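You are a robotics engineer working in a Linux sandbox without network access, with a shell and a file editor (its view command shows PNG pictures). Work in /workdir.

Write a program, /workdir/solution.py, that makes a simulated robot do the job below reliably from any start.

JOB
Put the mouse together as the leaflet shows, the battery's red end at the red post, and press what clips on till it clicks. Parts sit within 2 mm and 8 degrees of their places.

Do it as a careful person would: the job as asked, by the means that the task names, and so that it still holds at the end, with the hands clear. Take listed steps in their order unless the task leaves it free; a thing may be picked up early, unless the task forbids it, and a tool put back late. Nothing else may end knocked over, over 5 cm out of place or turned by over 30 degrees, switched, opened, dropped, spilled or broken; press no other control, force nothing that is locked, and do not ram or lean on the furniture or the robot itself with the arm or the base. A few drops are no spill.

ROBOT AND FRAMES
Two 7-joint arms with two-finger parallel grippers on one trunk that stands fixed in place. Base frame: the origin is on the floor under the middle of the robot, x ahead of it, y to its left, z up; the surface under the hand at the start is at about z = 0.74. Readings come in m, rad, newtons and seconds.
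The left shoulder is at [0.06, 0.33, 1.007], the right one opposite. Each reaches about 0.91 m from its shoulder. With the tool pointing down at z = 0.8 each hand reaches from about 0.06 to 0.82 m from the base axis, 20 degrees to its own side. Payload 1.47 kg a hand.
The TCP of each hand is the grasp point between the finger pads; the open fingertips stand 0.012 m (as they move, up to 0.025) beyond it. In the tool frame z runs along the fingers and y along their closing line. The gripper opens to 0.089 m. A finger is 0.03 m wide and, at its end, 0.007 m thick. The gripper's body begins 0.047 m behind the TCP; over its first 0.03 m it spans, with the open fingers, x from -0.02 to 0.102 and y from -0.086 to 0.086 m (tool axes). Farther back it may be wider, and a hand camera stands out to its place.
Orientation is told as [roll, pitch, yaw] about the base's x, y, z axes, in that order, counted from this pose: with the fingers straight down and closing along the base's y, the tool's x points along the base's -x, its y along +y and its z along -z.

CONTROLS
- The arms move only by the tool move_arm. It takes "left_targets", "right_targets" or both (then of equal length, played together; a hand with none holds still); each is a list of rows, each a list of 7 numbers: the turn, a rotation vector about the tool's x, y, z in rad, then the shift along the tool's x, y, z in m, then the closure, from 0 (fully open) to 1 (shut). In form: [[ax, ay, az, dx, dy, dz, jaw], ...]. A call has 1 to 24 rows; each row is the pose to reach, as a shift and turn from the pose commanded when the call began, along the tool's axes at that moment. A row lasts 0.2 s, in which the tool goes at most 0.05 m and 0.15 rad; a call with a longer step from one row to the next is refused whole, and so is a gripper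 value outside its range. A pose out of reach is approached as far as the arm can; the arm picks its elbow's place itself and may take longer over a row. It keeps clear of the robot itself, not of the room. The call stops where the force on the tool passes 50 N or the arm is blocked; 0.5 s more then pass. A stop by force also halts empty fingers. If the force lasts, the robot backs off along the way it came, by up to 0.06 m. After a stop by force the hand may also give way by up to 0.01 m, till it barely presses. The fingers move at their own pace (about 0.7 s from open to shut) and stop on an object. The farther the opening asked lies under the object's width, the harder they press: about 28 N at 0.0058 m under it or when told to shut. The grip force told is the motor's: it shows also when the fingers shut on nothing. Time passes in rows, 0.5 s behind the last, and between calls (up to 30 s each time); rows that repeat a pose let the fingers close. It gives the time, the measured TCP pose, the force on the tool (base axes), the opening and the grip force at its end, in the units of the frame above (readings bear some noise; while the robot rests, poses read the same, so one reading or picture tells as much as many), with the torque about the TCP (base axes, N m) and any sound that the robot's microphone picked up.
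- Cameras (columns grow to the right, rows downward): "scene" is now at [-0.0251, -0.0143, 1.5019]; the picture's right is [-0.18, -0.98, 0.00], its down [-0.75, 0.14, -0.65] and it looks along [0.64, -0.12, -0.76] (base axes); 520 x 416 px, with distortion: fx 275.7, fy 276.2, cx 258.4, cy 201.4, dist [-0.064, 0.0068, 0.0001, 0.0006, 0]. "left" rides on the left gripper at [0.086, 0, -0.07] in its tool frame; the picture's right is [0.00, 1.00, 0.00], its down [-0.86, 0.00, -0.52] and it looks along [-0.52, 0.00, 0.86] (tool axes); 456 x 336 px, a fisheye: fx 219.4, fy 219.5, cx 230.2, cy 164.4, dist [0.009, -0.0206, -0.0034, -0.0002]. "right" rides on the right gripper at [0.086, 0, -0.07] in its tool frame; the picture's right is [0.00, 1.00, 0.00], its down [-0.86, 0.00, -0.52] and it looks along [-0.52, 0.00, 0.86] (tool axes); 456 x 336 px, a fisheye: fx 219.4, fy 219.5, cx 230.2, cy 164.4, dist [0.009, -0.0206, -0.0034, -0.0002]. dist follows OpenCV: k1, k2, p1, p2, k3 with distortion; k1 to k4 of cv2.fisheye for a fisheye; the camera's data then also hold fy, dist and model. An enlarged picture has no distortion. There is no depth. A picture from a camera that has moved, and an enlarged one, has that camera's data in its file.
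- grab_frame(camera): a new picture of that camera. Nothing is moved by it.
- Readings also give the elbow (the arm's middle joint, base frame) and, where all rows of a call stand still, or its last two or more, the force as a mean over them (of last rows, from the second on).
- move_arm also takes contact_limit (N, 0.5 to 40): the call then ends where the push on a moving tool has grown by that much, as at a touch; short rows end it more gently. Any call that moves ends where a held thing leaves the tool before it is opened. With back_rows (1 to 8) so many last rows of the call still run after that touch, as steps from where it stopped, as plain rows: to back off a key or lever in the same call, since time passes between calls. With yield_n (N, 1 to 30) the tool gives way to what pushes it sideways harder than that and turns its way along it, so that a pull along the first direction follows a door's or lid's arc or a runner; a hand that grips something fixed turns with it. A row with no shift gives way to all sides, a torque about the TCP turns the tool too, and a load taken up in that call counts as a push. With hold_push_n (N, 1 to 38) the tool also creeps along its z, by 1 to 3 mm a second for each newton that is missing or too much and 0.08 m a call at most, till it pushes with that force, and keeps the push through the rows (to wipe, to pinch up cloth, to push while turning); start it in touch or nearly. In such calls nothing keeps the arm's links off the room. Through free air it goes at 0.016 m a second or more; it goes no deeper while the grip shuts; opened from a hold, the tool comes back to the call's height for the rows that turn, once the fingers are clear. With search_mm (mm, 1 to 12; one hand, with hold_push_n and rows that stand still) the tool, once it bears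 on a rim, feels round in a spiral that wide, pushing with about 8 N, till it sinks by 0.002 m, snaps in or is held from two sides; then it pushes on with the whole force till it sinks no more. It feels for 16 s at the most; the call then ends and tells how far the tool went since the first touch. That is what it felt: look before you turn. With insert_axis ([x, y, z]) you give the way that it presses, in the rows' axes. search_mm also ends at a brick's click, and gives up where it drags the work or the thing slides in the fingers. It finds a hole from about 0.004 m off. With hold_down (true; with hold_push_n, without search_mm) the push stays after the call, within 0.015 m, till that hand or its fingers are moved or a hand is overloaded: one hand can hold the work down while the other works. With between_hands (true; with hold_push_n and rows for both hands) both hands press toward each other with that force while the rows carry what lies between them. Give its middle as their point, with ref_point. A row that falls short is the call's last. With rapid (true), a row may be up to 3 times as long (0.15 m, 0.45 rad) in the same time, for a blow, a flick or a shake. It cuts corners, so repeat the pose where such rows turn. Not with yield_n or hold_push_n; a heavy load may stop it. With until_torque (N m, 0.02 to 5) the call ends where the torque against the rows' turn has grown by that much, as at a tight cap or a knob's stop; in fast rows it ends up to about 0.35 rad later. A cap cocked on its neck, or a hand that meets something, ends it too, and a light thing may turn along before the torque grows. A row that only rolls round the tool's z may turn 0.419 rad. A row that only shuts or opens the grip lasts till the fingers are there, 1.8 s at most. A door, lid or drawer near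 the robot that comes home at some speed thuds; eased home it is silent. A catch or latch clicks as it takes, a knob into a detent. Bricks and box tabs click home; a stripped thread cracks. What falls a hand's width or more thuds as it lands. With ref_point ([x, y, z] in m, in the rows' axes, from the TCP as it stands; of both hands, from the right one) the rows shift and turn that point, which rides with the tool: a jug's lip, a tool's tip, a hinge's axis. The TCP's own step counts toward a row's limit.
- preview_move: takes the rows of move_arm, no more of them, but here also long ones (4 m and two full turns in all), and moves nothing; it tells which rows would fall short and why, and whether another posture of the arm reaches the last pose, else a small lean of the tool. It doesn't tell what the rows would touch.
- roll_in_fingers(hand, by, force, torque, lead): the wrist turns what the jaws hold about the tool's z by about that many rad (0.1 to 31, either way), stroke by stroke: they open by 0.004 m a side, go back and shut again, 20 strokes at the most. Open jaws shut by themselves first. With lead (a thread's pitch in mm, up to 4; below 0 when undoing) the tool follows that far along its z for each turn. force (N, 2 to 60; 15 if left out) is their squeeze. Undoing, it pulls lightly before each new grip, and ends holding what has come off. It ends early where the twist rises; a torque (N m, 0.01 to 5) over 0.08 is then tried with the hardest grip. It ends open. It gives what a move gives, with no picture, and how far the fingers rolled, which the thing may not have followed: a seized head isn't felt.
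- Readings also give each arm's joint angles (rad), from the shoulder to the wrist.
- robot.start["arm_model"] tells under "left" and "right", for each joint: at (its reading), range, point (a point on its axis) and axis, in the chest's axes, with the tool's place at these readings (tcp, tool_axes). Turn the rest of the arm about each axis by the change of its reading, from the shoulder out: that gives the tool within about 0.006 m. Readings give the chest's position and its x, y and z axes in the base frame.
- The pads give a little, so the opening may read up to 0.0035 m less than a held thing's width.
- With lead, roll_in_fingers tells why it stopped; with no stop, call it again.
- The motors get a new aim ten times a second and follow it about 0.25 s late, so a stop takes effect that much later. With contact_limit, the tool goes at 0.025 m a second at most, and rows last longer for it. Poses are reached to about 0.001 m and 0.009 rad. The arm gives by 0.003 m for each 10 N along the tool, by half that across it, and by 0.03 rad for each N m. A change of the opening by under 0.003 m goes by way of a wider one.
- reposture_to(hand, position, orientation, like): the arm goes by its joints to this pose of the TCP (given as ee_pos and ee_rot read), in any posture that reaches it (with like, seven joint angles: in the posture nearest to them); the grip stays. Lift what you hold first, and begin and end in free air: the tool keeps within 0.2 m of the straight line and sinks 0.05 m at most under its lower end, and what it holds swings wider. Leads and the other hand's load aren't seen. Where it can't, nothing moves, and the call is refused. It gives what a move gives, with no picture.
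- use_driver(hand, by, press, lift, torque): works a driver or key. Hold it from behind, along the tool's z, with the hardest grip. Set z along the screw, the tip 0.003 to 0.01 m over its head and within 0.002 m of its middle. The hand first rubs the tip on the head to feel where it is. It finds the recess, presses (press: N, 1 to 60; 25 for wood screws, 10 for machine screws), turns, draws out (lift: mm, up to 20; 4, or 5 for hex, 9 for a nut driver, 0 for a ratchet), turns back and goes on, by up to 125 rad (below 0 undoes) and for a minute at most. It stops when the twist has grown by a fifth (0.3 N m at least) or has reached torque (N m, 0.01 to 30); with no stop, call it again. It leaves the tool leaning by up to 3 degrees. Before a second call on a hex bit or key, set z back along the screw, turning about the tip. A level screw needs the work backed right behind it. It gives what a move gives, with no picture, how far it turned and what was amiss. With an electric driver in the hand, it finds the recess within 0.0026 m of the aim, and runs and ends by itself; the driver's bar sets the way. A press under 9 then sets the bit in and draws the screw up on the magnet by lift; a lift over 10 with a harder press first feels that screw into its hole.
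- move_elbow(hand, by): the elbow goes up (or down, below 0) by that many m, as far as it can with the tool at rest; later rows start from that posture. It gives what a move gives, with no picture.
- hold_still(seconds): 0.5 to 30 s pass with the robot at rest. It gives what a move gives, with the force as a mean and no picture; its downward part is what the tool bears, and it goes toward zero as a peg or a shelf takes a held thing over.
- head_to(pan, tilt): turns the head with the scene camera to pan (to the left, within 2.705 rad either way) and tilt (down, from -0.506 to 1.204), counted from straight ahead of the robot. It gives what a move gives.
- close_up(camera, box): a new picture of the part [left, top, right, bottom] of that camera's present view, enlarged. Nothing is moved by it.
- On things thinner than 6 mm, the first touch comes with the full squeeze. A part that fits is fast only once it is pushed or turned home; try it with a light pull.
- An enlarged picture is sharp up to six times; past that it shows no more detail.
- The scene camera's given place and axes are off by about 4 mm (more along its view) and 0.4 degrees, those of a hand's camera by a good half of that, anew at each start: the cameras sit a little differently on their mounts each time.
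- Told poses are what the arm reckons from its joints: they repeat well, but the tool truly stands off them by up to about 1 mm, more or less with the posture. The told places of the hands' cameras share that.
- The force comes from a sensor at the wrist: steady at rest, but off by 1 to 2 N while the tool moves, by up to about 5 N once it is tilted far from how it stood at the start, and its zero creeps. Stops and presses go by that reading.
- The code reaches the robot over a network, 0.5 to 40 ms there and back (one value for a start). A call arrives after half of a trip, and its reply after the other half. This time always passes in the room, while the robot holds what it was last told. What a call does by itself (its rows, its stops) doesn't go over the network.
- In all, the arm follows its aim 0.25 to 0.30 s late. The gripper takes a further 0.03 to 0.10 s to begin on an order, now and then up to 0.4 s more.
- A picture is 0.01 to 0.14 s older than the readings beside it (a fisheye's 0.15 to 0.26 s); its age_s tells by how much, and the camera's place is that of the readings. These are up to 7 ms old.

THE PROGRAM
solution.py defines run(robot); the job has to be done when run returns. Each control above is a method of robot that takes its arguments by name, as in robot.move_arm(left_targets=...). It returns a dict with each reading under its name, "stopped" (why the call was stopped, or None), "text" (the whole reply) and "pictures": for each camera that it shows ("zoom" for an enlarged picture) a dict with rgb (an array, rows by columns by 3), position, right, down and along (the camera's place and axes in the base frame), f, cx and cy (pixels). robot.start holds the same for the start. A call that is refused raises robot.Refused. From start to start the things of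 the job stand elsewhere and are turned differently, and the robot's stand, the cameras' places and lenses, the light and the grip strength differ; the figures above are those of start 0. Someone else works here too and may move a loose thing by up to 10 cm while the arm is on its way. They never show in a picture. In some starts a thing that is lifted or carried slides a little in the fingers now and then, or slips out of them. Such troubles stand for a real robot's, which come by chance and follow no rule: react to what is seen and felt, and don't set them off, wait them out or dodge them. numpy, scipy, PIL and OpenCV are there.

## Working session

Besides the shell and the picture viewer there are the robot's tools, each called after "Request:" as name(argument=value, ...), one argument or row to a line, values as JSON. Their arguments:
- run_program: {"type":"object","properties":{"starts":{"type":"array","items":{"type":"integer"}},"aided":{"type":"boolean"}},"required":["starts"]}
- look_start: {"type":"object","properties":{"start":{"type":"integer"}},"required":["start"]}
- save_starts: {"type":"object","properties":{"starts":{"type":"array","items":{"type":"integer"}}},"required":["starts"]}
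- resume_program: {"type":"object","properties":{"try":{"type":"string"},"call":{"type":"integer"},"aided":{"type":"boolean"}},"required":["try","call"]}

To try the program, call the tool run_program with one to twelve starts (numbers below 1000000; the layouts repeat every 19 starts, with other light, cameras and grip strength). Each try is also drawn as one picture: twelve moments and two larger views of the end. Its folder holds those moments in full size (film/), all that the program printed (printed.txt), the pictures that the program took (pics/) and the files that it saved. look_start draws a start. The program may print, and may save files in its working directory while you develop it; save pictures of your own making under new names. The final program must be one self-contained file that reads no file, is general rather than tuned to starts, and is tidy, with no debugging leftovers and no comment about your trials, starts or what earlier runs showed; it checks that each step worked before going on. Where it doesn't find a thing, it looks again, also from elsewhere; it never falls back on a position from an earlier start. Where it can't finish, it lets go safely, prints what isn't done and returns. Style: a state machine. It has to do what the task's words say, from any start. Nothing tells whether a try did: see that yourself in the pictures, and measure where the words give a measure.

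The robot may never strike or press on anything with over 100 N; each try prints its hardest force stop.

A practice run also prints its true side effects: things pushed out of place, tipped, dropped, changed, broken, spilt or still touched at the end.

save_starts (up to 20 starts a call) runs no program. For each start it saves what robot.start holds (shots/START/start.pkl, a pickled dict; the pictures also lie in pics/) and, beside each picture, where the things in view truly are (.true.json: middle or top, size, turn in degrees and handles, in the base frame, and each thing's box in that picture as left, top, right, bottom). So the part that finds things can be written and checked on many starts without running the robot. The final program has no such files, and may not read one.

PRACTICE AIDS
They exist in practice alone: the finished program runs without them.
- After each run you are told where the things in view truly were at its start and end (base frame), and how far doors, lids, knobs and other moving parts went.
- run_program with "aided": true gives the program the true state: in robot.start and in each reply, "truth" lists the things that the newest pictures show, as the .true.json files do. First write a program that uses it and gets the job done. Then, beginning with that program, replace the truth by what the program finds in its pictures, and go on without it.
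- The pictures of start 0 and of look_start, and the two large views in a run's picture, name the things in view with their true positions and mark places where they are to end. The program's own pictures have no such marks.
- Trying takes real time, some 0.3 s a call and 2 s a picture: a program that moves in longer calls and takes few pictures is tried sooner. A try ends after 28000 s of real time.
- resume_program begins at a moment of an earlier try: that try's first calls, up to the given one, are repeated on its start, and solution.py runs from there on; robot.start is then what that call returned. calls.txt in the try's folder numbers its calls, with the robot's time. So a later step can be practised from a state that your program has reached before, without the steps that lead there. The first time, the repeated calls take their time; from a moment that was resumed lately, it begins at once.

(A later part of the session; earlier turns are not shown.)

```bash
cd /workdir && cat src/i_job.py src/h_hands.py src/j_run.py
```

```text
# ---------------------------------------------------------------- the job

CLIP_FORCES = 5, 9, 14, 20
TILES = [(x, y, 0) for y in (-150, 40) for x in (0, 210, -210)]  # places on the mat from which all of it can be seen


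class Step:
    """One part to go in.

    The seat is given in the frame of the base, or of the part that it goes on.  The part starts into its seat at the
    entry height, till where it keeps so far behind, and it may be let go at one of the lifts above the seat.  The spot
    on the base is where fingers can press it.
    """

    def __init__(self, kind, seat, entry, spot, lifts=(0,), behind=0., on=None, clips=False):
        self.part, self.seat, self.entry, self.spot = Thing(kind), seat, entry, spot
        self.lifts, self.behind, self.on, self.clips, self.repeats = lifts, behind, on, clips, 0

    def support(self, world):
        return self.on.part if self.on else world.base

    def place(self, world):
        return self.support(world).pose @ self.seat

    def site(self, world):
        seat = self.place(world)
        arrivals = [(moved(seat, lift * EZ), 0.15 * lift) for lift in self.lifts]
        return Site(arrivals, (), seat, self.support(world), self.entry, -self.behind * seat[:3, 0], snug=True)


def leaflet_steps():
    across = turn(EZ, 90 * DEG)
    lens = Step(LENS, shift(17, 0, 4), 5, shift(24))
    board = Step(CIRCUIT_BOARD, shift(29.1, 0, 9), 10, shift(39.1) @ across)
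    return [Step(RECEIVER, shift(-29, 14, 4), 5, shift(-29, 18)),
            Step(BATTERY, shift(-21.5, 0, 11), 12, shift(-21.5), lifts=range(6), clips=True),
            *(Step(WEIGHT, shift(-5, side * 17, 12.5), 5, shift(-5, side * 20)) for side in (1, -1)), lens, board,
            *(Step(SWITCH, shift(3.95, side * 13.03, 1.6), 3, shift(36, side * 16.5), on=board, clips=True) for side in (1, -1)),
            Step(WHEEL, shift(10, 0, 13), 5, shift(39.1), lifts=(0, 1), on=board),
            Step(BUTTON, shift(0, 0, 6.6), 7, shift(10), on=lens, clips=True),
            *(Step(cover, shift(z=4), 8.5, shift(21.6, side * 27.4) @ across, lifts=(4, 5, 6), clips=True)
              for cover, side in ((PINK_COVER, 1), (GREY_COVER, -1))),
            Step(PALM_SHELL, shift(z=4), 5, shift(-18) @ across, behind=2.2, clips=True)]


class Assembly:
    """The state machine: each state is a method that returns the next state."""

    TRIES, PLANS = 24, 32  # the most failures and plans for one part

    def __init__(self, robot):
        self.rig = Rig(robot)
        self.pilot = Pilot(self.rig)
        self.eyes = Eyes(self.rig, self.pilot)
        self.scout, self.hands = Scout(self.rig, self.pilot, self.eyes), Hands(self.rig, self.pilot, self.eyes)
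        self.steps = leaflet_steps()
        self.world = self.planner = self.step = self.site = self.transfer = self.target = None
        self.tally, self.tried, self.unheard = collections.Counter(), [], 0

    @property
    def part(self):
        return self.step.part

    @property
    def clips_done(self):
        return [step for step in self.steps if step.clips and step.part.seated]

    @property
    def clipped(self):
        return self.step is not None and self.step.clips and self.rig.clicks > len(self.clips_done)

    def run(self, state=None):
        state = state or self.get_ready
        while state:
            try:
                state = state()
            except Exception as failure:  # whatever went wrong, the hands must still be brought clear
                print(f'{state.__name__}: {failure}')
                self.tally['failures'] += 1
                state = self.recover if self.tally['failures'] < self.TRIES else self.give_up

    def get_ready(self):
        self.pilot.start()
        view = self.scout.find_station()
        self.world = self.scout.world
        self.world.parts, self.planner = [step.part for step in self.steps], Planner(self.world, self.rig.arms)
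        self.scout.survey(self.world.parts, view)
        return self.calibrate

    def calibrate(self):
        for arm in sorted(self.rig.arms, key=lambda arm: np.linalg.norm(self.world.base.middle - arm.shoulder)):
            if arm not in self.eyes.calibrated:
                self.eyes.calibrate(arm)
        return self.next_step

    def next_step(self):
        self.step = None
        if self.rig.clicks < len(self.clips_done):
            return self.clip_again
        self.rig.clicks = len(self.clips_done)
        self.step = next((step for step in self.steps if not step.part.seated), None)
        if self.step is None:
            return self.finish
        for record in (self.tally, self.tried, self.hands.missed):
            record.clear()
        return self.check if self.step.repeats else self.locate

    def clip_again(self):
        due = len(self.clips_done)
        try:
            for step in self.clips_done[::-1]:
                if self.rig.clicks < due:
                    self.hands.press(step.part, step.part.pose, self.world.base.pose @ step.spot, CLIP_FORCES)
        finally:
            self.unheard += max(due - self.rig.clicks, 0)
            self.rig.clicks = due
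        return self.next_step

    def find(self):
        world, part, turn_now = self.world, self.part, self.tally['searches'] % 4
        self.tally['searches'] += 1
        if turn_now in (0, 2):
            self.pilot.park()
            loose = [other for other in world.parts if not other.seated] if turn_now else [part]
            self.scout.survey(loose, self.scout.overview(world.station, ROAM))
        elif turn_now == 1:
            self.scout.look_round(part, [world.base.middle], 85, self.step.place(world))
        else:
            self.scout.look_round(part, apply(world.station, TILES), 130, self.step.place(world))
        if part.pose is None:
            raise Failure(f'the {part.kind.name} is not to be seen')
        return self.locate

    def locate(self):
        part = self.part
        if part.pose is None:
            return self.find
        if not self.scout.locate(part):
            part.pose = None
            raise Failure(f'the {part.kind.name} is not where it was thought to be')
        if self.pressable(part.pose):
            return self.check
        for other in self.world.neighbours(part, 35):
            if not self.scout.locate(other):
                other.pose = None
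        return self.plan

    def plan(self):
        def cost(transfer):
            repeats = sum(1 + (other.arm is transfer.arm) for other in self.tried
                          if abs(other.width - transfer.width) < 0.01 and other.held[:3, 2] @ transfer.held[:3, 2] > 0.99)
            return transfer.cost + 0.6 * repeats + 3 * sum(abs(width - transfer.width) < 1.5 for width in self.hands.missed)

        self.tally['plans'] += 1
        if self.tally['plans'] > self.PLANS:
            return self.give_up
        self.site = self.step.site(self.world)
        transfers = self.planner.transfers(self.part, [self.site]) if self.tally['grabs'] < 3 else []
        if not transfers:
            return self.shove
        self.transfer = min(transfers, key=cost)
        self.target = self.transfer.target
        self.tried.append(self.transfer)
        return self.take

    def shove(self):
        shove = self.planner.shove(self.part, (self.tally['shoves'] + self.tally['failures']) // 2)
        self.tally['shoves'] += 1
        self.tally['grabs'] = 0
        if shove is None:
            raise Failure(f'the {self.part.kind.name} can neither be gripped nor pushed where it lies')
        self.hands.shove(self.part, shove)
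        return self.locate

    def take(self):
        self.tally['grabs'] += 1
        self.hands.take(self.part, self.transfer)
        self.tally['grabs'] = self.tally['looks'] = self.tally['presses'] = 0
        return self.carry

    def carry(self):
        self.tally['looks'] += 1
        self.target = self.hands.carry(self.target, self.transfer.site)
        return self.place

    def place(self):
        arm, site = self.transfer.arm, self.transfer.site
        lift = self.transfer.target[2, 3] - site.rest[2, 3]
        left = self.hands.lower(self.target, site, lift)
        if not self.hands.holding:
            raise Failure(f'the {self.part.kind.name} has slipped out of the fingers')
        if not self.clipped and left > 1.6 and left + lift > site.entry - 1.5:
            if self.tally['looks'] > 2:
                raise Failure(f'the {self.part.kind.name} stays {left:.1f} mm above its place')
            arm.go(moved(arm.aim, 10 * EZ), stride=4)
            return self.carry
        if site is self.site and self.step.clips and lift < 0.5 and not self.clipped:
            self.hands.push(arm, arm.pose[2, 3] - left - 0.5, CLIP_FORCES[:2])
        self.hands.release(self.transfer.gaps[1])
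        return self.check if site is self.site else self.locate

    def misfit(self, pose):
        """How far the middle of the part is from its seat at this pose, and by what angle it is turned."""
        kind, seat = self.part.kind, self.step.place(self.world)
        return apply(pose, kind.mesh.centre) - apply(seat, kind.mesh.centre), kind.apart(pose, seat)[1]

    def pressable(self, pose):
        offset, angle = self.misfit(pose)
        return np.linalg.norm(offset[:2]) < 3 and offset[2] < self.step.entry + 1 and angle < 15 * DEG and self.tally['presses'] < 3

    def check(self):
        step, part = self.step, self.part
        seen, presses = self.scout.inspect(part, step.place(self.world)), self.tally['presses']
        offset, angle = self.misfit(part.pose)
        sits = seen and np.linalg.norm(np.maximum(offset, [-np.inf, -np.inf, 0])) < 1.4 + 0.2 * presses and angle < 6 * DEG
        if self.clipped or sits and (not step.clips or presses > 1):
            part.pose, part.seated = step.place(self.world), True
            return self.review
        if self.pressable(part.pose) and (seen or not presses):
            return self.press
        self.tally['presses'] = 3
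        raise Failure(f'the {part.kind.name} does not sit in its seat')

    def review(self):
        """Takes up again the steps whose parts do not clip on and have left their seats since."""
        for step in self.steps:
            if step.part.seated and not step.clips and step is not self.step and step.repeats < 2 and self.scout.astray(step.part):
                print(f'review: the {step.part.kind.name} has left its seat')
                step.part.seated, step.repeats = False, step.repeats + 1
        return self.next_step

    def press(self):
        step = self.step
        self.tally['presses'] += 1
        self.hands.press(step.part, step.place(self.world), self.world.base.pose @ step.spot, CLIP_FORCES if step.clips else (6,))
        return self.check

    def recover(self):
        if self.planner is None:
            return self.get_ready
        if self.pilot.out:
            self.hands.clear(self.pilot.out, self.clipped)
        if len(self.eyes.calibrated) < 2:
            return self.calibrate
        return self.next_step if self.step is None else self.check if self.clipped else self.locate

    def give_up(self):
        try:
            if self.pilot.out:
                self.hands.clear(self.pilot.out, self.clipped)
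                self.pilot.park()
        except Exception as failure:
            print(f'give_up: {failure}')
        left = ', '.join(step.part.kind.name for step in self.steps if not step.part.seated)
        print(f'Not done; still to go in: {left}.' if left else 'Not done: all parts are in, but a hand could not be parked.')

    def finish(self):
        self.pilot.park()
        print(f'Not done: all parts are in, but {self.unheard} did not click.' if self.unheard else 'The mouse is put together.')


# ---------------------------------------------------------------- taking and placing

GIVE = 0.5  # of the arm, in millimetres to the newton

Load = collections.namedtuple('Load', 'arm part held width source')


class Hands:
    """Takes parts, carries them, lets them go and presses on them."""

    def __init__(self, rig, pilot, eyes):
        self.rig, self.pilot, self.eyes = rig, pilot, eyes
        self.load, self.missed = None, []  # what is held, and the widths of the pinches that failed since the last that held

    @property
    def holding(self):
        load = self.load
        return load is not None and (load.width + load.arm.jaw) / 2 < load.arm.opening < load.width + 2.5

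    def sight(self, arm, thing, pose, play, axes=np.eye(3), point=None, half=None):
        """Corrects a pose that is nearly known by one picture from where the hand is."""
        kind, screens = thing.kind, self.pilot.world.screens(thing)
        point = apply(pose, kind.mesh.centre) if point is None else point
        view = self.eyes.hand_view(arm, point, half or kind.mesh.radius + 10)
        near, far = (judge(kind, fit(kind.mesh, pose, [view], play, reaches, screens, kind.paints, axes), [view], screens)
                     for reaches in ((6, 4, 3, 3), (20, 14, 10, 6, 4, 3, 3)))
        return far if far.score > near.score + 0.3 else near

    def take(self, part, transfer):
        arm, kind, world = transfer.arm, part.kind, self.pilot.world
        goal = transfer.source @ transfer.held
        standoff = max(tip_of(transfer.width) - apply(inverse(transfer.held), kind.mesh.hull)[:, 2].min(), 5) + 3
        arm.jaw = transfer.width + 2 * transfer.gaps[0]
        self.pilot.travel(arm, arm.within_reach(moved(goal @ shift(z=-standoff - HOVER / 2), HOVER / 2 * EZ), 4), rest=5)
        seen = self.sight(arm, part, transfer.source, (1, 1, 0.2, 0.003, 0.003, 0.03))
        if seen.score < -1:
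            raise Failure(f'the {kind.name} is not where it was seen')
        part.pose, goal = seen.pose, seen.pose @ transfer.held
        arm.go(goal @ shift(z=-standoff - 2), stride=8, rest=2)
        for _ in range(3):
            if not arm.run([goal], stride=2.5, rest=1, contact_limit=4.) or (inverse(arm.pose) @ goal)[2, 3] < 1.5:
                break
            arm.go(arm.aim @ shift(z=-3), rest=2)
        else:
            raise Failure(f'the fingers met something on their way to the {kind.name}')
        corners = apply(goal, finger_corners(transfer.width))
        if (corners[:, 2] - world.floor(corners)).min() < 0.9:
            arm.run([moved(goal, -2.5 * EZ)], stride=0.6, contact_limit=2.)
        else:
            arm.settle(goal, within=0.45)
        arm.jaw = max(transfer.width - kind.squeeze, 0)
        stopped = arm.run([arm.aim], rest=2)
        if stopped or not transfer.width - 1.2 - 0.35 * kind.squeeze < arm.opening < transfer.width + 1.5:
            self.missed.append(transfer.width)
            raise Failure(f'the fingers shut to {arm.opening:.1f} mm on the {kind.name}, not to {transfer.width:.1f} mm')
        self.missed.clear()
        slip = (inverse(goal) @ arm.pose)[:3, 3]
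        self.load, part.pose = Load(arm, part, transfer.held @ shift(slip[0], 0, slip[2]), arm.opening, part.pose), None
        arm.go(moved(arm.aim, 8 * EZ), stride=4)
        arm.go(arm.within_reach(moved(arm.aim, HOVER * EZ), 4), stride=15)

    def hover(self, target, entry):
        arm, part, held = self.load[:3]
        hull = apply(inverse(held), part.kind.mesh.hull)
        self.pilot.travel(arm, arm.within_reach(moved(target @ held, (entry + HOVER) * EZ), 4), [(hull.min(0), hull.max(0))], 5)
        if not self.holding:
            raise Failure(f'the {part.kind.name} has slipped out of the fingers')

    def carry(self, target, site):
        """Brings the load over its target and looks at both; the target as it then appears."""
        arm, part, held = self.load[:3]
        self.hover(target, site.entry)
        seen = self.sight(arm, part, arm.pose @ inverse(held), (0.4, 0.2, 0.6, 0.01, 0.05, 0.01), arm.pose[:3, :3])
        self.load = self.load._replace(held=inverse(seen.pose) @ arm.pose)
        if angle_of(inverse(held) @ self.load.held) > 15 * DEG:
            raise Failure(f'the {part.kind.name} has turned in the fingers')
        if site.support is None:
            return target
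        part.pose = seen.pose
        support = self.sight(arm, site.support, site.support.pose, (0.7, 0.7, 0.2, 1e-3, 1e-3, 0.004),
                             point=apply(target, part.kind.mesh.centre), half=40)
        part.pose = None
        return support.pose @ inverse(site.support.pose) @ target

    def lower(self, target, site, lift):
        """Lowers the load on to a target that is so far above its rest, feeling for the way in; how high it stays."""
        arm, _, held = self.load[:3]
        goal, aside, clicks = target @ held, 0.15 * site.aside, self.rig.clicks
        arm.go(moved(goal, (20 if site.aside.any() else max(site.entry - lift, 0) + 3) * EZ + site.aside), stride=8, rest=2)
        free = arm.force
        if site.aside.any():
            arm.run([moved(goal, 2.5 * EZ + site.aside), moved(goal, 2.5 * EZ + aside)], stride=1.5, contact_limit=3.)
            if arm.pose[2, 3] > goal[2, 3] + site.entry:
                return arm.pose[2, 3] - goal[2, 3]
        for k in range(7):
            arm.run([moved(goal, aside - 0.8 * (lift < 0.5) * EZ)], stride=1, rest=2, contact_limit=4. + min(k, 3))
            left, push = arm.pose[2, 3] - goal[2, 3], arm.force - free
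            entered = left + lift < site.entry - 1.5
            if left < 0.9 or not self.holding or self.rig.clicks != clicks or entered and (k or not site.snug):
                break
            if np.linalg.norm(push[:2]) > max(0.3 * push[2], 1.2):
                aside = aside + 0.5 * unit(push * [1, 1, 0])
            elif not entered:
                aside = rot(EZ * 2.4 * k) @ EX * (0.6 + 0.15 * k)
                arm.go(moved(goal, aside + (left + 1.5) * EZ), rest=1)
        return left

    def push(self, arm, bottom, forces):
        """Pushes down toward a height, each time harder, until something clicks."""
        clicks, start = self.rig.clicks, arm.aim
        for force in forces:
            if self.rig.clicks == clicks:
                arm.run([moved(start, (bottom - start[2, 3] - GIVE * force) * EZ)], stride=1, contact_limit=float(force))

    def release(self, gap):
        """Takes the push off the load, opens the fingers a little and draws them back."""
        arm, part, held, width, _ = self.load
        part.pose, self.load = arm.pose @ inverse(held), None
        arm.go(arm.pose, rest=1)
        arm.set_jaw(width + 0.5 + 2 * gap, rest=3)
        self.withdraw(arm)

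    @staticmethod
    def withdraw(arm):
        """Draws a hand back along its fingers or, where the arm cannot do that, upward."""
        clear = arm.within_reach(moved(arm.aim @ shift(z=-HOVER), HOVER / 2 * EZ), 4)
        if arm.run([arm.aim @ shift(z=-10)], stride=4) or arm.run([clear], stride=12):
            arm.go(arm.within_reach(moved(arm.aim, HOVER * EZ), 30), stride=8)

    def put_back(self):
        """Returns the load to where it was taken from."""
        arm, source = self.load.arm, self.load.source
        arm.go(arm.within_reach(moved(arm.aim, 15 * EZ), 4), stride=4)
        self.hover(source, 0)
        arm.go(moved(source @ self.load.held, 10 * EZ), stride=8)
        arm.run([source @ self.load.held], stride=1, rest=1, contact_limit=3.)
        self.release(1.5)

    def shove(self, part, shove):
        """Pushes a part along the floor with shut fingers."""
        arm, way = shove.arm, unit(shove.sweep)
        arm.jaw = 0
        self.pilot.travel(arm, moved(shove.start, HOVER * EZ), rest=2)
        arm.go(moved(shove.start, 12 * EZ), stride=8, rest=2)
        arm.run([moved(shove.start, -0.7 * EZ)], stride=2, rest=1, contact_limit=3.)
        arm.run([moved(arm.aim, shove.sweep + 2 * way)], stride=2, rest=2, contact_limit=8.)
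        part.pose = shove.outcome
        arm.go(moved(arm.aim, 3 * EZ - way), arm.within_reach(moved(arm.aim, HOVER * EZ - way), 4), stride=8)

    def clear(self, arm, clipped):
        """Gets a hand free after a step has failed; what is clipped on already is let go where it is."""
        self.rig.call('hold_still', seconds=1.)
        if self.holding:
            return self.release(1.) if clipped else self.put_back()
        if self.load:
            part, fallen = self.load.part, arm.pose @ inverse(self.load.held)
            part.pose, self.load = moved(fallen, -self.pilot.world.gap_under(part.kind, fallen) * EZ), None
        arm.aim = arm.pose
        if arm.opening > arm.jaw + 1:
            arm.set_jaw(arm.opening + 4, rest=3)
        if arm.pose[2, 3] < self.pilot.world.station[2, 3] + CRUISE:
            self.withdraw(arm)

    def press(self, part, seat, spot, forces):
        """Presses a part into its seat with shut fingers, whose tips are to be over the spot's frame, unless it is covered."""
        def height(tool, kind, pose):
            return clear_behind(apply(inverse(tool) @ pose, kind.cloud), finger_boxes(0, 0), -tool[2, :3])

        options = []
        for arm, heading, lean in itertools.product(self.rig.arms, (0, np.pi), (0, 8, 16, 24)):
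            leaning = rot(lean * DEG * np.cross(unit((spot[:3, 3] - arm.shoulder) * [1, 1, 0]), EZ))
            tool = frame(leaning @ spot[:3, :3] @ tool_axes(heading), spot[:3, 3]) @ shift(z=-tip_of(0))
            goal = moved(tool, height(tool, part.kind, seat) * EZ)
            cost = Planner.reach_costs(arm, [goal])[0] + lean / 8 + 0.5 * (arm is not self.pilot.out)
            if np.isfinite(cost) and all(height(goal, thing.kind, thing.pose) < 2 for thing in self.pilot.world.mouse):
                options.append((cost, arm, goal))
        if options:
            _, arm, goal = min(options, key=lambda option: option[0])
            arm.jaw = 0
            self.pilot.travel(arm, arm.within_reach(moved(goal, HOVER * EZ), 4), rest=2)
            arm.go(moved(goal, (max(height(goal, part.kind, part.pose), 0) + 3) * EZ), stride=10, rest=2)
            self.push(arm, goal[2, 3] - 1, forces)
            self.withdraw(arm)


def run(robot):
    Assembly(robot).run()
```

```bash
cd /workdir && cat dev/wrap.py dev/go.sh dev/seq.py dev/lib.py dev/sub.py; ls runs | tail -20; cat runs/042_start101/printed.txt; echo ------; cat runs/042_start110/printed.txt
```

```text
# ---- dev only
import pickle, time, traceback
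np.set_printoptions(suppress=True, precision=2, linewidth=200)
LOG = []
T0 = time.time()
def pack(v): return dict(jpg=cv2.imencode('.jpg', np.clip(v.rgb * .8, 0, 255).astype('u1'), [1, 96, cv2.IMWRITE_JPEG_SAMPLING_FACTOR, cv2.IMWRITE_JPEG_SAMPLING_FACTOR_444])[1], focal=v.focal, centre=v.centre, pose=v.pose.copy(), fingers=[p for _, p in v.screens])
def wstate(w): return None if w is None else dict(station=w.station, leaflet=w.leaflet, base=w.base.pose, parts=[(p.kind.name, p.pose) for p in w.parts])
import builtins
NOTES = open('notes.txt', 'w')
def note(*a): builtins.print('[%4.0f]' % (time.time() - T0), *a, flush=True, file=NOTES)
def print(*a): note('!!!', *a); CTX['said'] = CTX.get('said', []) + [' '.join(map(str, a))]
CTX = dict(tag='', calls=0)
Assembly.done = property(lambda m: next((i for i, s in enumerate(m.steps) if not s.part.seated), 13))
def _patch():
    hv, sv, call = Eyes.hand_view, Eyes.scene_view, Rig.call
    def hand_view(self, arm, point, half):
        v = hv(self, arm, point, half)
        LOG.append(dict(tag=CTX['tag'], call=CTX['calls'], side=arm.side, tool=arm.pose, opening=arm.opening, point=point, world=wstate(self.pilot.world), truth=self.rig.readings.get('truth'), **pack(v))); return v
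    def scene_view(self, boxes):
        v = sv(self, boxes); LOG.append(dict(tag='scene', call=CTX['calls'], world=wstate(self.pilot.world), truth=self.rig.readings.get('truth'), **pack(v))); return v
    def call2(self, control, **a):
        r = call(self, control, **a); CTX['calls'] += 1
        if r.get('heard') or 'heard' in r['text']: note('   call', CTX['calls'], 'heard', repr(r.get('heard')))
        if r['stopped'] and 'changed by as much' not in r['stopped']: note('   call', CTX['calls'], 'stopped:', r['stopped'])
        return r
    Eyes.hand_view, Eyes.scene_view, Rig.call = hand_view, scene_view, call2
_patch()
def save_log(): pickle.dump(LOG, open('log.pkl', 'wb'))
def local(w, pose):
    q = inverse(w.station) @ pose
    return '%s e%s' % (q[:3, 3], np.round(Rotation.from_matrix(q[:3, :3]).as_euler('xyz') / DEG, 1))
KIND = {k.name: k for k in list(globals().values()) if isinstance(k, Kind)}
SNAPS = {}
def snapshot(m, state):
    if m.world is None or m.hands.load: return
    SNAPS[CTX['calls']] = dict(state=state, world=wstate(m.world), done=m.done, arms=[(a.mount, a.bias, a.aim, a.jaw) for a in m.rig.arms],
        out=m.pilot.out and m.pilot.out.side, gains={k: list(v) for k, v in m.eyes.mats.items()}, clicks=m.rig.clicks, fix=m.eyes.scene_fix, cal=[a.side for a in m.eyes.calibrated])
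def resumed(robot, run, call):
    s = int(run.split('start')[1]); now = dict(robot.start); first = pickle.load(open(f'/workdir/shots/{s % 19}/start.pkl', 'rb'))
    D = pickle.load(open(f'/workdir/runs/{run}/snaps.pkl', 'rb')); S = D[call]; CTX['calls'] = call; SNAPS.update({k: v for k, v in D.items() if k == 'start' or k < call})
    class R:
        start = {**D['start'], **{k: v for k, v in now.items() if k not in ('pictures', 'chest position', 'chest axes', 'arm_model')}}
        def __getattr__(self, n): return getattr(robot, n)
    m = Assembly(R()); w = World(S['world']['station'], S['world']['leaflet']); w.parts = [x.part for x in m.steps]
    w.base.pose = S['world']['base']
    for i, (p, (_, q)) in enumerate(zip(w.parts, S['world']['parts'])): p.pose = q; p.seated = i < S['done']
    for a, v in zip(m.rig.arms, S['arms']): a.mount, a.bias, a.aim, a.jaw = v
    m.world = m.scout.world = m.pilot.world = w; m.planner = Planner(w, m.rig.arms); side = {a.side: a for a in m.rig.arms}
    m.pilot.out = side.get(S['out']); m.eyes.scene_fix, m.eyes.calibrated = S['fix'], [side[x] for x in S['cal']]
    m.eyes.mats.update({k: v if isinstance(v, list) else [MAT_COLOUR / v] for k, v in S['gains'].items()}); m.rig.clicks = S.get('clicks', len(m.clips_done))
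    m.step = m.steps[m.done] if m.done < 13 else None
    return m, getattr(m, S['state'])
def say(t, m):
    a, b = t.source @ t.held, t.target @ t.held
    return '%s>%s c%.1f w%.1f lean %.0f/%.0f gaps %s lift %.0f' % (t.arm.side[0], 'SEAT' if t.site is m.site else ('rim' if t.site.support else 'mat') + str(np.round(-t.target[2, :3], 1)), t.cost, t.width, np.arccos(min(1, -a[2, 2])) / DEG, np.arccos(min(1, -b[2, 2])) / DEG, t.gaps, t.target[2, 3] - t.site.rest[2, 3])
def nearest(arm):
    m = CTX['m']; w = m.world; load = m.hands.load; out = []; boxes = np.concatenate([finger_boxes(arm.opening, arm.opening), hand_boxes(arm.opening)]); S = inverse(w.station)
    best = (99, '', None, 0)
    for t in w.things():
        if np.linalg.norm(t.middle - arm.pose[:3, 3]) > 150 or (m.step and t is m.part and not load): continue
        P = apply(t.pose, t.kind.cloud); q = apply(inverse(arm.pose), P)
        for i, (lo, hi) in enumerate(boxes):
            e = np.maximum(lo - q, q - hi); d = np.linalg.norm(np.maximum(e, 0), axis=1) + np.minimum(e.max(1), 0)
            if d.min() < best[0]: best = (d.min(), t.kind.name, apply(S, P[d.argmin()]), i)
    c = apply(arm.pose, finger_corners(arm.opening)); out.append('floor %.1f' % (c[:, 2] - w.floor(c)).min())
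    if best[0] < 3: out.append('finger %.1f %s %s box%d' % (best[0], best[1], np.round(best[2], 1), best[3]))
    return ' '.join(out)
def _patch2():
    def state(name):
        f = getattr(Assembly, name)
        @functools.wraps(f)
        def g(m):
            CTX['tag'] = '%d %s' % (m.done, name); n = len(LOG); c = CTX['calls']
            if name in ('next_step', 'locate', 'find', 'recover', 'check'): snapshot(m, name)
            if name == 'next_step': note('=== step', m.done, m.steps[m.done].part.kind.name if m.done < 13 else '', 'call', c); save_log()
            if name == 'next_step' and m.done >= CTX.get('stop', 99): return None
            if name == 'next_step' and CTX.get('all'): return locate_all(m)
            try: nxt = f(m)
            except Failure: raise
            except Exception: note('!!! BUG', traceback.format_exc()); raise
            if name == 'plan' and nxt == m.take: note('  plan', say(m.transfer, m))
            if name == 'calibrate':
                for a in m.rig.arms: d = inverse(MOUNT) @ a.mount; note('cal', a.side, d[:3, 3], rotvec(d) / DEG, a.bias, m.world.station[:3, 3], rotvec(m.world.station) / DEG)
            return nxt
        setattr(Assembly, name, g)
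    for name in ('get_ready', 'calibrate', 'next_step', 'find', 'locate', 'plan', 'shove', 'take', 'carry', 'place', 'check', 'review', 'press', 'clip_again', 'recover', 'give_up', 'finish'):
        if hasattr(Assembly, name): state(name)
    sight, run, locate, inspect, refined = Hands.sight, Arm.run, Scout.locate, Scout.inspect, World.refined
    def refined2(*a):
        g = refined(*a); CTX['best'][len(a[2])] = max(CTX['best'].get(len(a[2]), -9), round(float(g.score), 1)); return g
    def looked(f):
        def g(self, p, *a):
            n = len(LOG); CTX['best'] = {}; ok = f(self, p, *a); w = self.world
            if f is locate: note('  located' if ok else '  NOT located', p.kind.name, CTX['best'], local(w, p.pose), 'gap %.2f' % w.gap_under(p.kind, p.pose))
            else: a = [CTX['m'].step.place(w)]; q = p.kind.nearest(p.pose, a[0]); R = w.station[:3, :3]; note('  inspected' if ok else '  NOT inspected', CTX['best'], (p.middle - apply(a[0], p.kind.mesh.centre)) @ R, rotvec(q @ inverse(a[0])) @ R / DEG)
            for l in LOG[n:]: l['fit'] = (p.kind.name, p.pose)
            return ok
        return g
    CTX['best'] = {}; World.refined, Scout.locate, Scout.inspect = staticmethod(refined2), looked(locate), looked(inspect)
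    def sight2(self, arm, thing, pose, *a, **k):
        g = sight(self, arm, thing, pose, *a, **k); c = thing.kind.mesh.centre; w = self.pilot.world
        R = arm.pose[:3, :3] if self.load and thing is self.load.part else w.station[:3, :3]
        note('    sight', CTX['tag'], thing.kind.name, 'score %.1f' % g.score, 'shift', (apply(g.pose, c) - apply(pose, c)) @ R, 'turn', rotvec(g.pose @ inverse(pose)) @ R / DEG, 'open %.1f' % arm.opening)
        LOG[-1]['fit'] = (thing.kind.name, g.pose); LOG[-1]['prior'] = pose; return g
    def run2(self, poses, *a, **k):
        r = run(self, poses, *a, **k)
        if 'contact_limit' in k:
            R = CTX['m'].world.station[:3, :3]; note('      touch' if r else '      free ', CTX['calls'], 'miss', (self.pose[:3, 3] - poses[-1][:3, 3]) @ R, 'F', self.force @ R, k['contact_limit'], nearest(self))
        return r
    shove = Hands.shove
    def shove2(self, part, sh):
        R = CTX['m'].world.station[:3, :3]; note('  shove', sh.arm.side, sh.sweep @ R, 'z', sh.start[:3, 2] @ R, 'y', sh.start[:3, 1] @ R); return shove(self, part, sh)
    Hands.sight, Arm.run, Hands.shove = sight2, run2, shove2
    astray, glance, travel = Scout.astray, Scout.glance, Pilot.travel
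    def astray2(self, part):
        g = refined(part.kind, part.pose, self.glances, self.world.screens(part)); d, a = part.kind.apart(g.pose, part.pose)
        note('      review', part.kind.name, '%.1f %.1f %.0f' % (g.score, d, a / DEG)); return astray(self, part)
    def glance2(self, arm):
        v, yaw = glance(self, arm); b = self.world.base; c = arm.pose @ arm.mount
        note('      glance', (apply(v.pose @ inverse(c), b.middle) - b.middle) @ self.world.station[:3, :3], '%.1f' % judge(BASE, b.pose, [v], self.world.screens(b)).score, 'yaw %.1f of %.1f' % (yaw / DEG, rotvec(inverse(self.world.station) @ b.pose)[2] / DEG))
        LOG[-1]['pose'] = v.pose; LOG[-2]['pose'] = v.pose; return v, yaw
    raise_elbow = Arm.raise_elbow
    def raise_elbow2(self):
        e = 1000 * self.reading('elbow'); off = np.linalg.norm(e - self.forward(self.solve(self.aim)[0])[2][0, 3]); c = CTX['calls']; raise_elbow(self)
        S = CTX.setdefault('elbow', dict(n=0, off=0, y=0)); S['n'] += CTX['calls'] - c; S['off'] = max(S['off'], round(off)); S['y'] = min(S['y'], round(e[1]))
    Arm.raise_elbow = raise_elbow2
    Scout.astray, Scout.glance = astray2, glance2
_patch2()
def truth(m, *names):
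    T = m.rig.call('grab_frame', camera='scene').get('truth') or []
    note('   truth', *['%s %s y%s t%s' % (t['name'].split()[-1][:4], t['centre'], t['yaw'], t['tilt']) for t in T if any(n in t['name'] for n in names)])
def save_log():
    pickle.dump(LOG, open('log.pkl', 'wb')); pickle.dump(SNAPS, open('snaps.pkl', 'wb'))
def locate_all(m):
    for i, p in sorted(enumerate(m.world.parts), key=lambda e: e[1].middle[1] if e[1].pose is not None else 0):
        if p.kind in ON_STANDS: continue
        CTX['tag'] = '%d all' % i; was = p.pose
        try:
            if p.pose is None: note('UNSEEN', p.kind.name); continue
            if m.scout.locate(p):
                d, a = p.kind.apart(p.pose, was)
                if d > 4 or a > 0.4: note('     survey was off by %.1f mm %.0f deg' % (d, a / DEG))
        except Failure as f: note('FAIL', p.kind.name, f)
    m.pilot.park(); snapshot(m, 'next_step'); note('snapshot', CTX['calls'])
def run(robot):
    try:
        if RESUME: m, state = resumed(robot, *RESUME)
        else: m, state = Assembly(robot), None; SNAPS['start'] = dict(robot.start)
        CTX['m'] = m; CTX['do'](m) if 'do' in CTX else m.run(state)
        LOG.append(dict(tag='end', world=wstate(m.world)))
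    except Exception: traceback.print_exc(file=NOTES); builtins.print(traceback.format_exc()[-400:])
    builtins.print(len(CTX.get('said', [])), CTX.get('said', [''])[-1])
    save_log(); note('end, cpu %.0f' % time.process_time(), CTX.get('elbow'))
RESUME = None
#!/bin/bash
# usage: dev/go.sh ["python statements"]  -> solution.py with the dev wrapper
cd /workdir; (cat src/*.py dev/wrap.py; echo "$1") > solution.py; python -m py_compile solution.py && echo built
# seq.py RUN t0 t1 cols size : mosaic of the pictures a plain run took between two robot times (hand cameras only)
import sys,glob,json,cv2,numpy as np,os
run,t0,t1,cols,size=sys.argv[1],*map(float,sys.argv[2:4]),*map(int,sys.argv[4:6]); d=f'/workdir/runs/{run}'
T={int(l.split()[0]):float(l.split()[1]) for l in open(d+'/calls.txt')}
ims=[]
for f in sorted(glob.glob(d+'/pics/*_zoom.png'),key=lambda f:int(os.path.basename(f).split('_')[0])):
    n=int(os.path.basename(f).split('_')[0])
    if not t0<=T.get(n,-1)<=t1: continue
    j=json.load(open(f[:-3]+'json'))
    if j['position'][2]>1.3: continue
    im=cv2.resize(cv2.imread(f),(size,size),interpolation=cv2.INTER_AREA); cv2.putText(im,'%d %.0fs'%(n,T[n]),(2,12),0,.4,(0,255,255),1); ims.append(im)
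print(len(ims))
while len(ims)%cols: ims.append(ims[0]*0)
cv2.imwrite('/workdir/pics/m.png',np.vstack([np.hstack(ims[i:i+cols]) for i in range(0,len(ims),cols)]))
import glob,pickle,time,sys
for f in sorted(glob.glob('/workdir/src/*.py')): exec(compile(open(f).read(),f,'exec'))
np.set_printoptions(suppress=True,precision=2,linewidth=200)
def loadlog(run): return pickle.load(open(glob.glob(f'/workdir/runs/{run}')[0]+'/log.pkl','rb'))
def told(p): return frame(Rotation.from_matrix(np.array([p['right'],p['down'],p['along']]).T).as_matrix(),np.array(p['position'])*1000)
def balanced(rgb):
    m=mat_pixels(rgb); return (rgb*(MAT_COLOUR/np.median(rgb[m],axis=0)) if m.mean()>.03 else rgb*1.).astype('f4')
def mosaic(P):
    f=min(p['f'] for p in P)
    lo=np.min([(-p['cx']*f/p['f'],-p['cy']*f/p['f']) for p in P],0); hi=np.max([((p['rgb'].shape[1]-p['cx'])*f/p['f'],(p['rgb'].shape[0]-p['cy'])*f/p['f']) for p in P],0)
    W,H=(hi-lo).astype(int); im=np.zeros((H,W,3),'u1')
    for p in P:
        k=f/p['f']; cv2.warpAffine(p['rgb'],np.array([[k,0,-lo[0]-k*p['cx']],[0,k,-lo[1]-k*p['cy']]]),(W,H),im,cv2.INTER_CUBIC,cv2.BORDER_TRANSPARENT)
    return View(balanced(im),f,-lo,told(P[0]))
def draw(view,items,scale=1,colour=(0,255,255)):
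    im=cv2.resize(np.clip(view.rgb,0,255).astype('u1'),None,fx=scale,fy=scale,interpolation=cv2.INTER_CUBIC)
    for mesh,pose in items:
        pts=apply(pose,mesh.outline(apply(inverse(pose),view.eye),3/scale/view.focal)[0])
        for u in ((view.pixels(pts)+.5)*scale-.5).round().astype(int):
            if 0<=u[0]<im.shape[1] and 0<=u[1]<im.shape[0]: im[u[1],u[0]]=colour
    return im
def show(ims,cols=1,out='/workdir/pics/m.png'):
    h=max(i.shape[0] for i in ims); w=max(i.shape[1] for i in ims); ims=[np.pad(i,((0,h-i.shape[0]),(0,w-i.shape[1]),(0,0))) for i in ims]
    while len(ims)%cols: ims.append(ims[0]*0)
    cv2.imwrite(out,np.vstack([np.hstack(ims[i:i+cols]) for i in range(0,len(ims),cols)])[...,::-1])
KIND={k.name:k for k in list(globals().values()) if isinstance(k,Kind)}
def unpack(l): return View((cv2.imdecode(l['jpg'],1)/.8).astype('f4'),l['focal'],l['centre'],l['pose'].copy(),[(FINGER,p) for p in l['fingers']])
def restore(s):
    w=World(s['station'],s['leaflet']); w.base.pose=s['base']; w.parts=[Thing(KIND[n],p) for n,p in s['parts']]; return w
def label(im,t): cv2.putText(im,t,(3,14),0,.45,(255,255,0),1); return im
def sub(fn,a,b):
    fn='/workdir/'+fn; s=open(fn).read(); assert s.count(a)==1,(fn,a[:60],s.count(a)); open(fn,'w').write(s.replace(a,b))
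def between(fn,a,b,new):
    fn='/workdir/'+fn; s=open(fn).read(); assert s.count(a)==1,(fn,a,s.count(a)); i=s.index(a); j=s.index(b,i+1) if b else len(s); open(fn,'w').write(s[:i]+new+s[j:])
038_start48
038_start49
038_start50
038_start53
038_start60
039_start44
040_start44
041_start53
042_start100
042_start101
042_start102
042_start103
042_start104
042_start105
042_start106
042_start107
042_start108
042_start109
042_start110
042_start111
carry: left arm: stopped in row 8 (left hand): the held thing left the tool; the commanded pose is now the measured one
carry: right arm: stopped in row 6 (right hand): the held thing left the tool; the commanded pose is now the measured one
locate: the circuit board is not where it was thought to be
find: the circuit board is not to be seen
carry: left arm: stopped in row 6 (left hand): the held thing left the tool; the commanded pose is now the measured one
locate: the microswitch is not where it was thought to be
locate: the microswitch is not where it was thought to be
take: the fingers shut to 0.0 mm on the microswitch, not to 5.7 mm
locate: the microswitch is not where it was thought to be
locate: the microswitch is not where it was thought to be
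locate: the microswitch is not where it was thought to be
locate: the microswitch is not where it was thought to be
find: the microswitch is not to be seen
locate: the microswitch is not where it was thought to be
carry: right arm: stopped in row 1 (right hand): the held thing left the tool; the commanded pose is now the measured one
carry: right arm: stopped in row 6 (right hand): the held thing left the tool; the commanded pose is now the measured one
carry: right arm: stopped in row 6 (right hand): the held thing left the tool; the commanded pose is now the measured one
The mouse is put together.
------
carry: right arm: stopped in row 3 (right hand): the held thing left the tool; the commanded pose is now the measured one
carry: right arm: stopped in row 1 (right hand): the held thing left the tool; the commanded pose is now the measured one
locate: the microswitch is not where it was thought to be
locate: the microswitch is not where it was thought to be
locate: the microswitch is not where it was thought to be
find: the microswitch is not to be seen
locate: the microswitch is not where it was thought to be
find: the microswitch is not to be seen
find: the microswitch is not to be seen
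find: the microswitch is not to be seen
locate: the microswitch is not where it was thought to be
find: the microswitch is not to be seen
locate: the microswitch is not where it was thought to be
find: the microswitch is not to be seen
The mouse is put together.
```

```bash
cd /workdir && cat src/d_vision.py
```

```text
# ---------------------------------------------------------------- pictures

MAT_COLOUR = np.array([96., 125., 103.])
COARSE_RADIUS, COARSE_REACH = 20, 14

Trace = collections.namedtuple('Trace', 'points pixels normals offsets strengths shares')
Guess = collections.namedtuple('Guess', 'pose score')


def mat_pixels(rgb):
    red, green, blue = rgb.astype('f4').transpose(2, 0, 1)
    return (green > 1.12 * red) & (green > 1.12 * blue) & (green < 1.55 * red) & (green > 30)


def blurred(image, sigma):
    return cv2.GaussianBlur(image, (0, 0), sigma)


def sampled(image, pixels):
    """The image's values at an array (rows by columns by 2) of pixels."""
    pixels = pixels.astype('f4')
    return cv2.remap(image, pixels[..., 0], pixels[..., 1], cv2.INTER_LINEAR, borderMode=cv2.BORDER_REPLICATE)


def sixteenths(directions):
    return np.round(np.arctan2(directions[:, 1], directions[:, 0]) * 8 / np.pi).astype(int) % 16


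def credit(edge):
    """What a point of an outline adds to the score of a pose, by the strength of the edge there."""
    return 1 - 2 * np.exp(-edge / 0.4)


def fitting(inside, outside):
    """By how much the paint on its two sides strengthens or weakens a rim."""
    return 0.45 + inside * (1.05 - 0.55 * outside) - 0.2 * outside


def shares(pixels, normals):
    """Weights by which edges that run too close together in the picture count as one."""
    if len(pixels) < 2:
        return np.ones(len(pixels))
    a, b = cKDTree(pixels).query_pairs(3.5, output_type='ndarray').T
    overlap = (1 - np.linalg.norm(pixels[a] - pixels[b], axis=1) / 4) * 1.5 * (normals[a] * normals[b]).sum(1) ** 2
    return 1 / (1 + np.bincount(np.r_[a, b], np.r_[overlap, overlap], len(pixels)))


def visible(points, eye, screens):
    """Which points lie behind none of the screens, given as (mesh, pose)."""
    shown, rays = np.ones(len(points), bool), unit(points - eye)
    for mesh, pose in screens:
        middle = apply(pose, mesh.centre) - eye
        near = shown & (middle @ middle - (rays @ middle) ** 2 < mesh.radius ** 2)
        if near.any():
            shown[near] = ~mesh.hides(apply(inverse(pose), points[near]), apply(inverse(pose), eye), 0.8)
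    return shown


class View:
    """A picture without distortion, with the pose of its camera and what of the robot is in its way."""

    def __init__(self, rgb, focal, centre, pose, screens=()):
        self.rgb, self.focal, self.centre, self.pose, self.screens = rgb, focal, np.array(centre), pose, list(screens)
        self.colours = blurred(rgb, 0.8)
        self.image = 22 * np.sqrt(self.colours + 15)
        self.size = np.array(rgb.shape[1::-1])
        self.grain = 0.5 + 0.5 * np.median(np.linalg.norm(self.image[::4, 2::4] - self.image[::4, :-2:4], axis=2))
        self.paints, self.telling = {}, np.ones(rgb.shape[:2], 'f4')

    @property
    def eye(self):
        return self.pose[:3, 3]

    def pixels(self, points):
        seen = (points - self.eye) @ self.pose[:3, :3]
        return self.centre + self.focal * seen[..., :2] / np.maximum(seen[..., 2:], 1)

    def on_level(self, pixels, height):
        """Where the rays through the pixels come to a height."""
        rays = ((pixels - self.centre) / self.focal) @ self.pose[:3, :2].T + self.pose[:3, 2]
        return self.eye + rays * (height - self.eye[2]) / np.minimum(rays[..., 2:], -1e-3)

    def scale(self, point):
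        """Pixels to the millimetre at a point."""
        return self.focal / max((point - self.eye) @ self.pose[:3, 2], 1)

    def within(self, pixels, border=3):
        return ((pixels > border) & (pixels < self.size - 1 - border)).all(-1)

    def cropped(self, pixel, zoom, half):
        image = blurred(self.rgb, 0.4 / zoom) if zoom < 0.8 else self.rgb
        grid = (np.mgrid[:2 * half + 1, :2 * half + 1].T - half) / zoom + pixel
        crop = View(sampled(image, grid), self.focal * zoom, (self.centre - pixel) * zoom + half, self.pose)
        crop.telling = sampled(self.telling, grid)
        return crop

    def discount(self, mesh, pose):
        """Marks the edges of a piece of furniture, which tell nothing of a part."""
        points = apply(pose, mesh.outline(apply(inverse(pose), self.eye), 2 / self.focal)[0])
        for point in points[self.within(self.pixels(points))]:
            cv2.circle(self.telling, np.round(self.pixels(point)).astype(int), int(3 + self.scale(point)), 0.3, -1)

    def paint(self, name):
        """How well each pixel matches a paint, from 0 to 1."""
        if name not in self.paints:
            red, green, blue = np.log(self.colours + 8).transpose(2, 0, 1)
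            tones = red - green, blue - green, np.maximum(np.maximum(red, green), blue) - np.log(MAT_COLOUR[1] + 8)
            excess = sum((np.maximum(np.maximum(low - tone, tone - high), 0) / (0.02 + 0.15 * (high - low))) ** 2
                         for tone, (low, high) in zip(tones, PAINTS[name]))
            self.paints[name] = np.exp(-excess).astype('f4')
        return self.paints[name]

    def strength(self, gradient):
        """A gradient as the strength of an edge, from 0 to 1."""
        above = np.maximum(gradient - self.grain, 0)
        return above / (above + 5)

    def gradients(self):
        """The squared gradient as a vector of twice its angle, in which the colours add up."""
        across, down = cv2.Sobel(self.image, -1, 1, 0) / 8, cv2.Sobel(self.image, -1, 0, 1) / 8
        return (across ** 2 - down ** 2).sum(2), 2 * (across * down).sum(2)

    def edge_maps(self):
        """The strength of the edges across each of eight directions."""
        straight, slanted = self.gradients()
        squares = (straight * np.cos(a) + slanted * np.sin(a) for a in np.arange(8) * np.pi / 4)
        return np.array([blurred(self.strength(np.sqrt(np.maximum(square, 0))), 1.1) for square in squares], 'f4')

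    def project(self, pose, points, tangents):
        """Pixels of edge points, and the edges' normals in the picture (outward on a rim)."""
        pixels = self.pixels(apply(pose, points))
        along = unit(self.pixels(apply(pose, points + 0.01 * tangents)) - pixels)
        return pixels, np.c_[-along[:, 1], along[:, 0]]

    def shows(self, points, screens):
        return self.within(self.pixels(points)) & visible(points, self.eye, [*screens, *self.screens])

    def trace(self, mesh, pose, screens, reach, names=()):
        """Follows the mesh's visible edges in the picture, up to so many pixels to either side."""
        points, tangents, paints = mesh.outline(apply(inverse(pose), self.eye), 4 / self.focal)
        shown = self.shows(apply(pose, points), screens)
        if not shown.any():
            return None
        pixels, normals = self.project(pose, points[shown], tangents[shown])
        steps = np.arange(-reach - 2, reach + 3)
        lines = pixels[:, None] + steps[:, None] * normals[:, None]
        profiles = np.mean([sampled(self.image, lines + k * normals[:, None, ::-1] * [-1, 1]) for k in (-1.5, 0, 1.5)], 0)
        slope = np.linalg.norm(profiles[:, 2:] - profiles[:, :-2], axis=2) / 2
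        before, here, after = slope[:, :-2], slope[:, 1:-1], slope[:, 2:]
        peaks = (here >= before) & (here > after)
        offsets = steps[2:-2] + peaks * 0.5 * (before - after) / np.minimum(before - 2 * here + after, -1e-6)
        strengths, paints = peaks * self.strength(here), paints[shown]
        side = normals[:, None] * max(2.5, 0.6 * self.scale(apply(pose, mesh.centre)))
        for k, name in enumerate(names):
            factors = fitting(*(sampled(self.paint(name), lines[:, 2:-2] + way * side) for way in (-1, 1)))
            strengths[paints == k] *= factors[paints == k]
        best = np.arange(len(pixels)), (strengths * np.exp(-2 * (offsets / reach) ** 2)).argmax(1)
        return Trace(apply(pose, points[shown]), pixels, normals, offsets[best], strengths[best],
                     shares(pixels, normals))

    def sensitivity(self, trace):
        """How far each edge point moves along its normal, in pixels, for each millimetre that it moves in space."""
        seen = (trace.points - self.eye) @ self.pose[:3, :3]
        inward = -(trace.normals * seen[:, :2]).sum(1) / seen[:, 2]
        return self.focal / seen[:, 2:] * np.c_[trace.normals, inward] @ self.pose[:3, :3].T


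def slide(view, mesh, pose, screens, reach):
    """The shift across the line of sight, up to so many millimetres, that lays the mesh's edges best on the picture's."""
    middle = apply(pose, mesh.centre)
    zoom = min(1., 20 / reach / view.scale(middle))
    crop = view.cropped((view.size - 1) / 2, zoom, int(view.size.max() * zoom / 2))
    points, tangents, _ = mesh.outline(apply(inverse(pose), view.eye), 2 / crop.focal)
    shown = view.shows(apply(pose, points), screens)
    if not shown.any():
        return np.zeros(3)
    pixels, normals = crop.project(pose, points[shown], tangents[shown])
    steps = int(reach * crop.scale(middle)) + 1
    maps = np.pad(crop.edge_maps(), ((0, 0), (steps + 1, steps + 1), (steps + 1, steps + 1)))
    windows = np.lib.stride_tricks.sliding_window_view(maps, (2 * steps + 1, 2 * steps + 1), (1, 2))
    x, y = np.round(pixels).astype(int).T + 1
    scores = np.tensordot(shares(2 * pixels, normals), windows[sixteenths(normals) % 8, y, x], 1)
    row, column = divmod(scores.argmax(), 2 * steps + 1)
    return view.pose[:3, :2] @ (np.array([column, row]) - steps) / crop.scale(middle)


def robust_step(rows, offsets, strengths, spreads, drift, width):
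    """The change of the unknowns that explains most offsets; each unknown has a spread and has drifted already."""
    change, stiffness = np.zeros(len(spreads)), np.asarray(spreads, float) ** -2
    for widening in (3, 2, 1.4, 1, 1, 1):
        weights = strengths / (1 + ((offsets - rows @ change) / (width * widening)) ** 2) ** 2 / 4
        change = np.linalg.solve(rows.T @ (rows * weights[:, None]) + np.diag(stiffness),
                                 rows.T @ (weights * offsets) - stiffness * drift)
    return change


def fit(mesh, pose, views, play, reaches, screens=(), paints=(), axes=np.eye(3), wobble=0.1):
    """Moves a pose until the mesh's edges lie on those of the pictures.

    The play tells how far it may shift along the axes and turn about them; each camera may be off by the wobble.
    """
    spreads = np.r_[play, np.full(3 * len(views), wobble)]
    drift = np.zeros(len(spreads))
    for reach in reaches:
        middle, found = apply(pose, mesh.centre), []
        for k, view in enumerate(views):
            own = slice(6 + 3 * k, 9 + 3 * k)
            trace = view.trace(mesh, moved(pose, drift[own]), screens, reach, paints)
            if trace is not None:
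                rows = np.zeros((len(trace.points), len(spreads)))
                rows[:, own] = view.sensitivity(trace)
                rows[:, :6] = np.c_[rows[:, own] @ axes, np.cross(trace.points - middle, rows[:, own]) @ axes]
                found.append((rows, trace.offsets, trace.strengths * trace.shares))
        if not found:
            break
        change = robust_step(*map(np.concatenate, zip(*found)), spreads, drift, 0.3 * reach)
        pose, drift = moved(twisted(pose, axes @ change[3:6], middle), axes @ change[:3]), drift + change
    return pose


def judge(kind, pose, views, screens=()):
    """How well the pictures bear a pose out: 2 and more for a part in plain view, below 0 where it is not."""
    score = 0.
    for view in views:
        trace = view.trace(kind.mesh, pose, screens, 3, kind.paints)
        if trace is None:
            continue
        scale = view.scale(apply(pose, kind.mesh.centre))
        edges = trace.strengths * np.exp(-0.5 * (trace.offsets / max(0.9, 0.25 * scale)) ** 2)
        edges *= sampled(view.telling, trace.pixels[None])[0]
        score += credit(edges) @ trace.shares * 4 / scale / kind.mesh.radius
        for point, normal, name in kind.marks:
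            spot = apply(pose, [point])
            if (view.eye - spot[0]) @ pose[:3, :3] @ normal >= 0 and view.shows(spot, screens)[0]:
                score += 2 * sampled(view.paint(name), view.pixels(spot)[None])[0, 0] - 1
    return Guess(pose, score / len(views))


def attitudes(kind, downs):
    """The ways in which a part may be turned while one of these directions points down."""
    found = []
    for down in downs:
        level = rot(turn_between(down, -EZ))
        found += [rot(EZ * yaw * 12 * DEG) @ level for yaw in range(30 // kind.folds_about(down))]
    return found


def hot_spots(kind, view, scale, mask, count):
    """Pixels where a part's paint stands out or meets with edges of more than one direction."""
    size = 0.45 * kind.mesh.radius * scale
    shrink = min(1., 3 / size)

    def soft(image, sigma=size):
        return blurred(cv2.resize(image * mask, None, fx=shrink, fy=shrink, interpolation=cv2.INTER_AREA), sigma * shrink)

    straight, slanted = view.gradients()
    square = np.hypot(straight, slanted) + 1e-6
    edges = view.strength(np.sqrt(square)) * view.telling
    corners = np.maximum(soft(edges) - np.hypot(soft(edges * straight / square), soft(edges * slanted / square)), 0)
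    paint = np.max([view.paint(name) for name in kind.paints], 0)
    own = np.max([view.paint(name) for name in kind.paints if name != 'black'], 0)
    spots = []
    for heat in ((soft(own) - 0.7 * soft(own, 3 * size)) * corners ** 0.2, soft(paint) * corners ** 0.7):
        rows, columns = np.nonzero((heat == cv2.dilate(heat, np.ones((5, 5)))) & (heat > 0.005))
        order = np.argsort(-heat[rows, columns])[:count]
        spots += [spot for spot in (np.c_[columns, rows][order] + 0.5) / shrink - 0.5
                  if all(np.linalg.norm(spot - other) > 0.6 * size for other in spots)]
    return spots


def match(kind, view, pixel, floor, turns):
    """Slides the part's outline over the picture round a pixel: (score, attitude, pixel of its middle), best first."""
    mesh = kind.mesh
    zoom = COARSE_RADIUS / mesh.radius / view.scale(view.on_level(pixel, floor + mesh.radius / 2))
    half = 2 * COARSE_RADIUS + COARSE_REACH
    crop = view.cropped(pixel, zoom, half)
    edges = np.tile(1.15 * crop.edge_maps() * crop.telling, (2, 1, 1))
    grid = np.mgrid[:2 * half + 1, :2 * half + 1].T
    sides = [2.5 * np.array([np.cos(a), np.sin(a)]) for a in np.arange(16) * np.pi / 8]
    rims = [edges * [fitting(sampled(paint, grid - side), sampled(paint, grid + side)) for side in sides]
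            for paint in map(crop.paint, kind.paints)]
    width = 2 * COARSE_REACH + 1
    windows = np.lib.stride_tricks.sliding_window_view(credit(np.array([edges, *rims])), (width, width), (2, 3))
    found = []
    for attitude in turns:
        middle = view.on_level(pixel, floor - ((mesh.hull - mesh.centre) @ attitude[2]).min())
        pose = frame(attitude, middle - attitude @ mesh.centre)
        points, tangents, paints = mesh.sketch((view.eye - pose[:3, 3]) @ attitude)
        pixels, normals = crop.project(pose, points, tangents)
        x, y = np.clip(np.round(pixels).astype(int) - COARSE_REACH, 0, 2 * (half - COARSE_REACH)).T
        scores = np.tensordot(shares(2 * pixels, normals), windows[(paints + 1) % (len(rims) + 1), sixteenths(normals), y, x], 1)
        row, column = divmod(scores.argmax(), width)
        found.append((scores[row, column] / 10, attitude, pixel + (np.array([column, row]) - COARSE_REACH) / zoom))
    return sorted(found, key=lambda entry: -entry[0])
```

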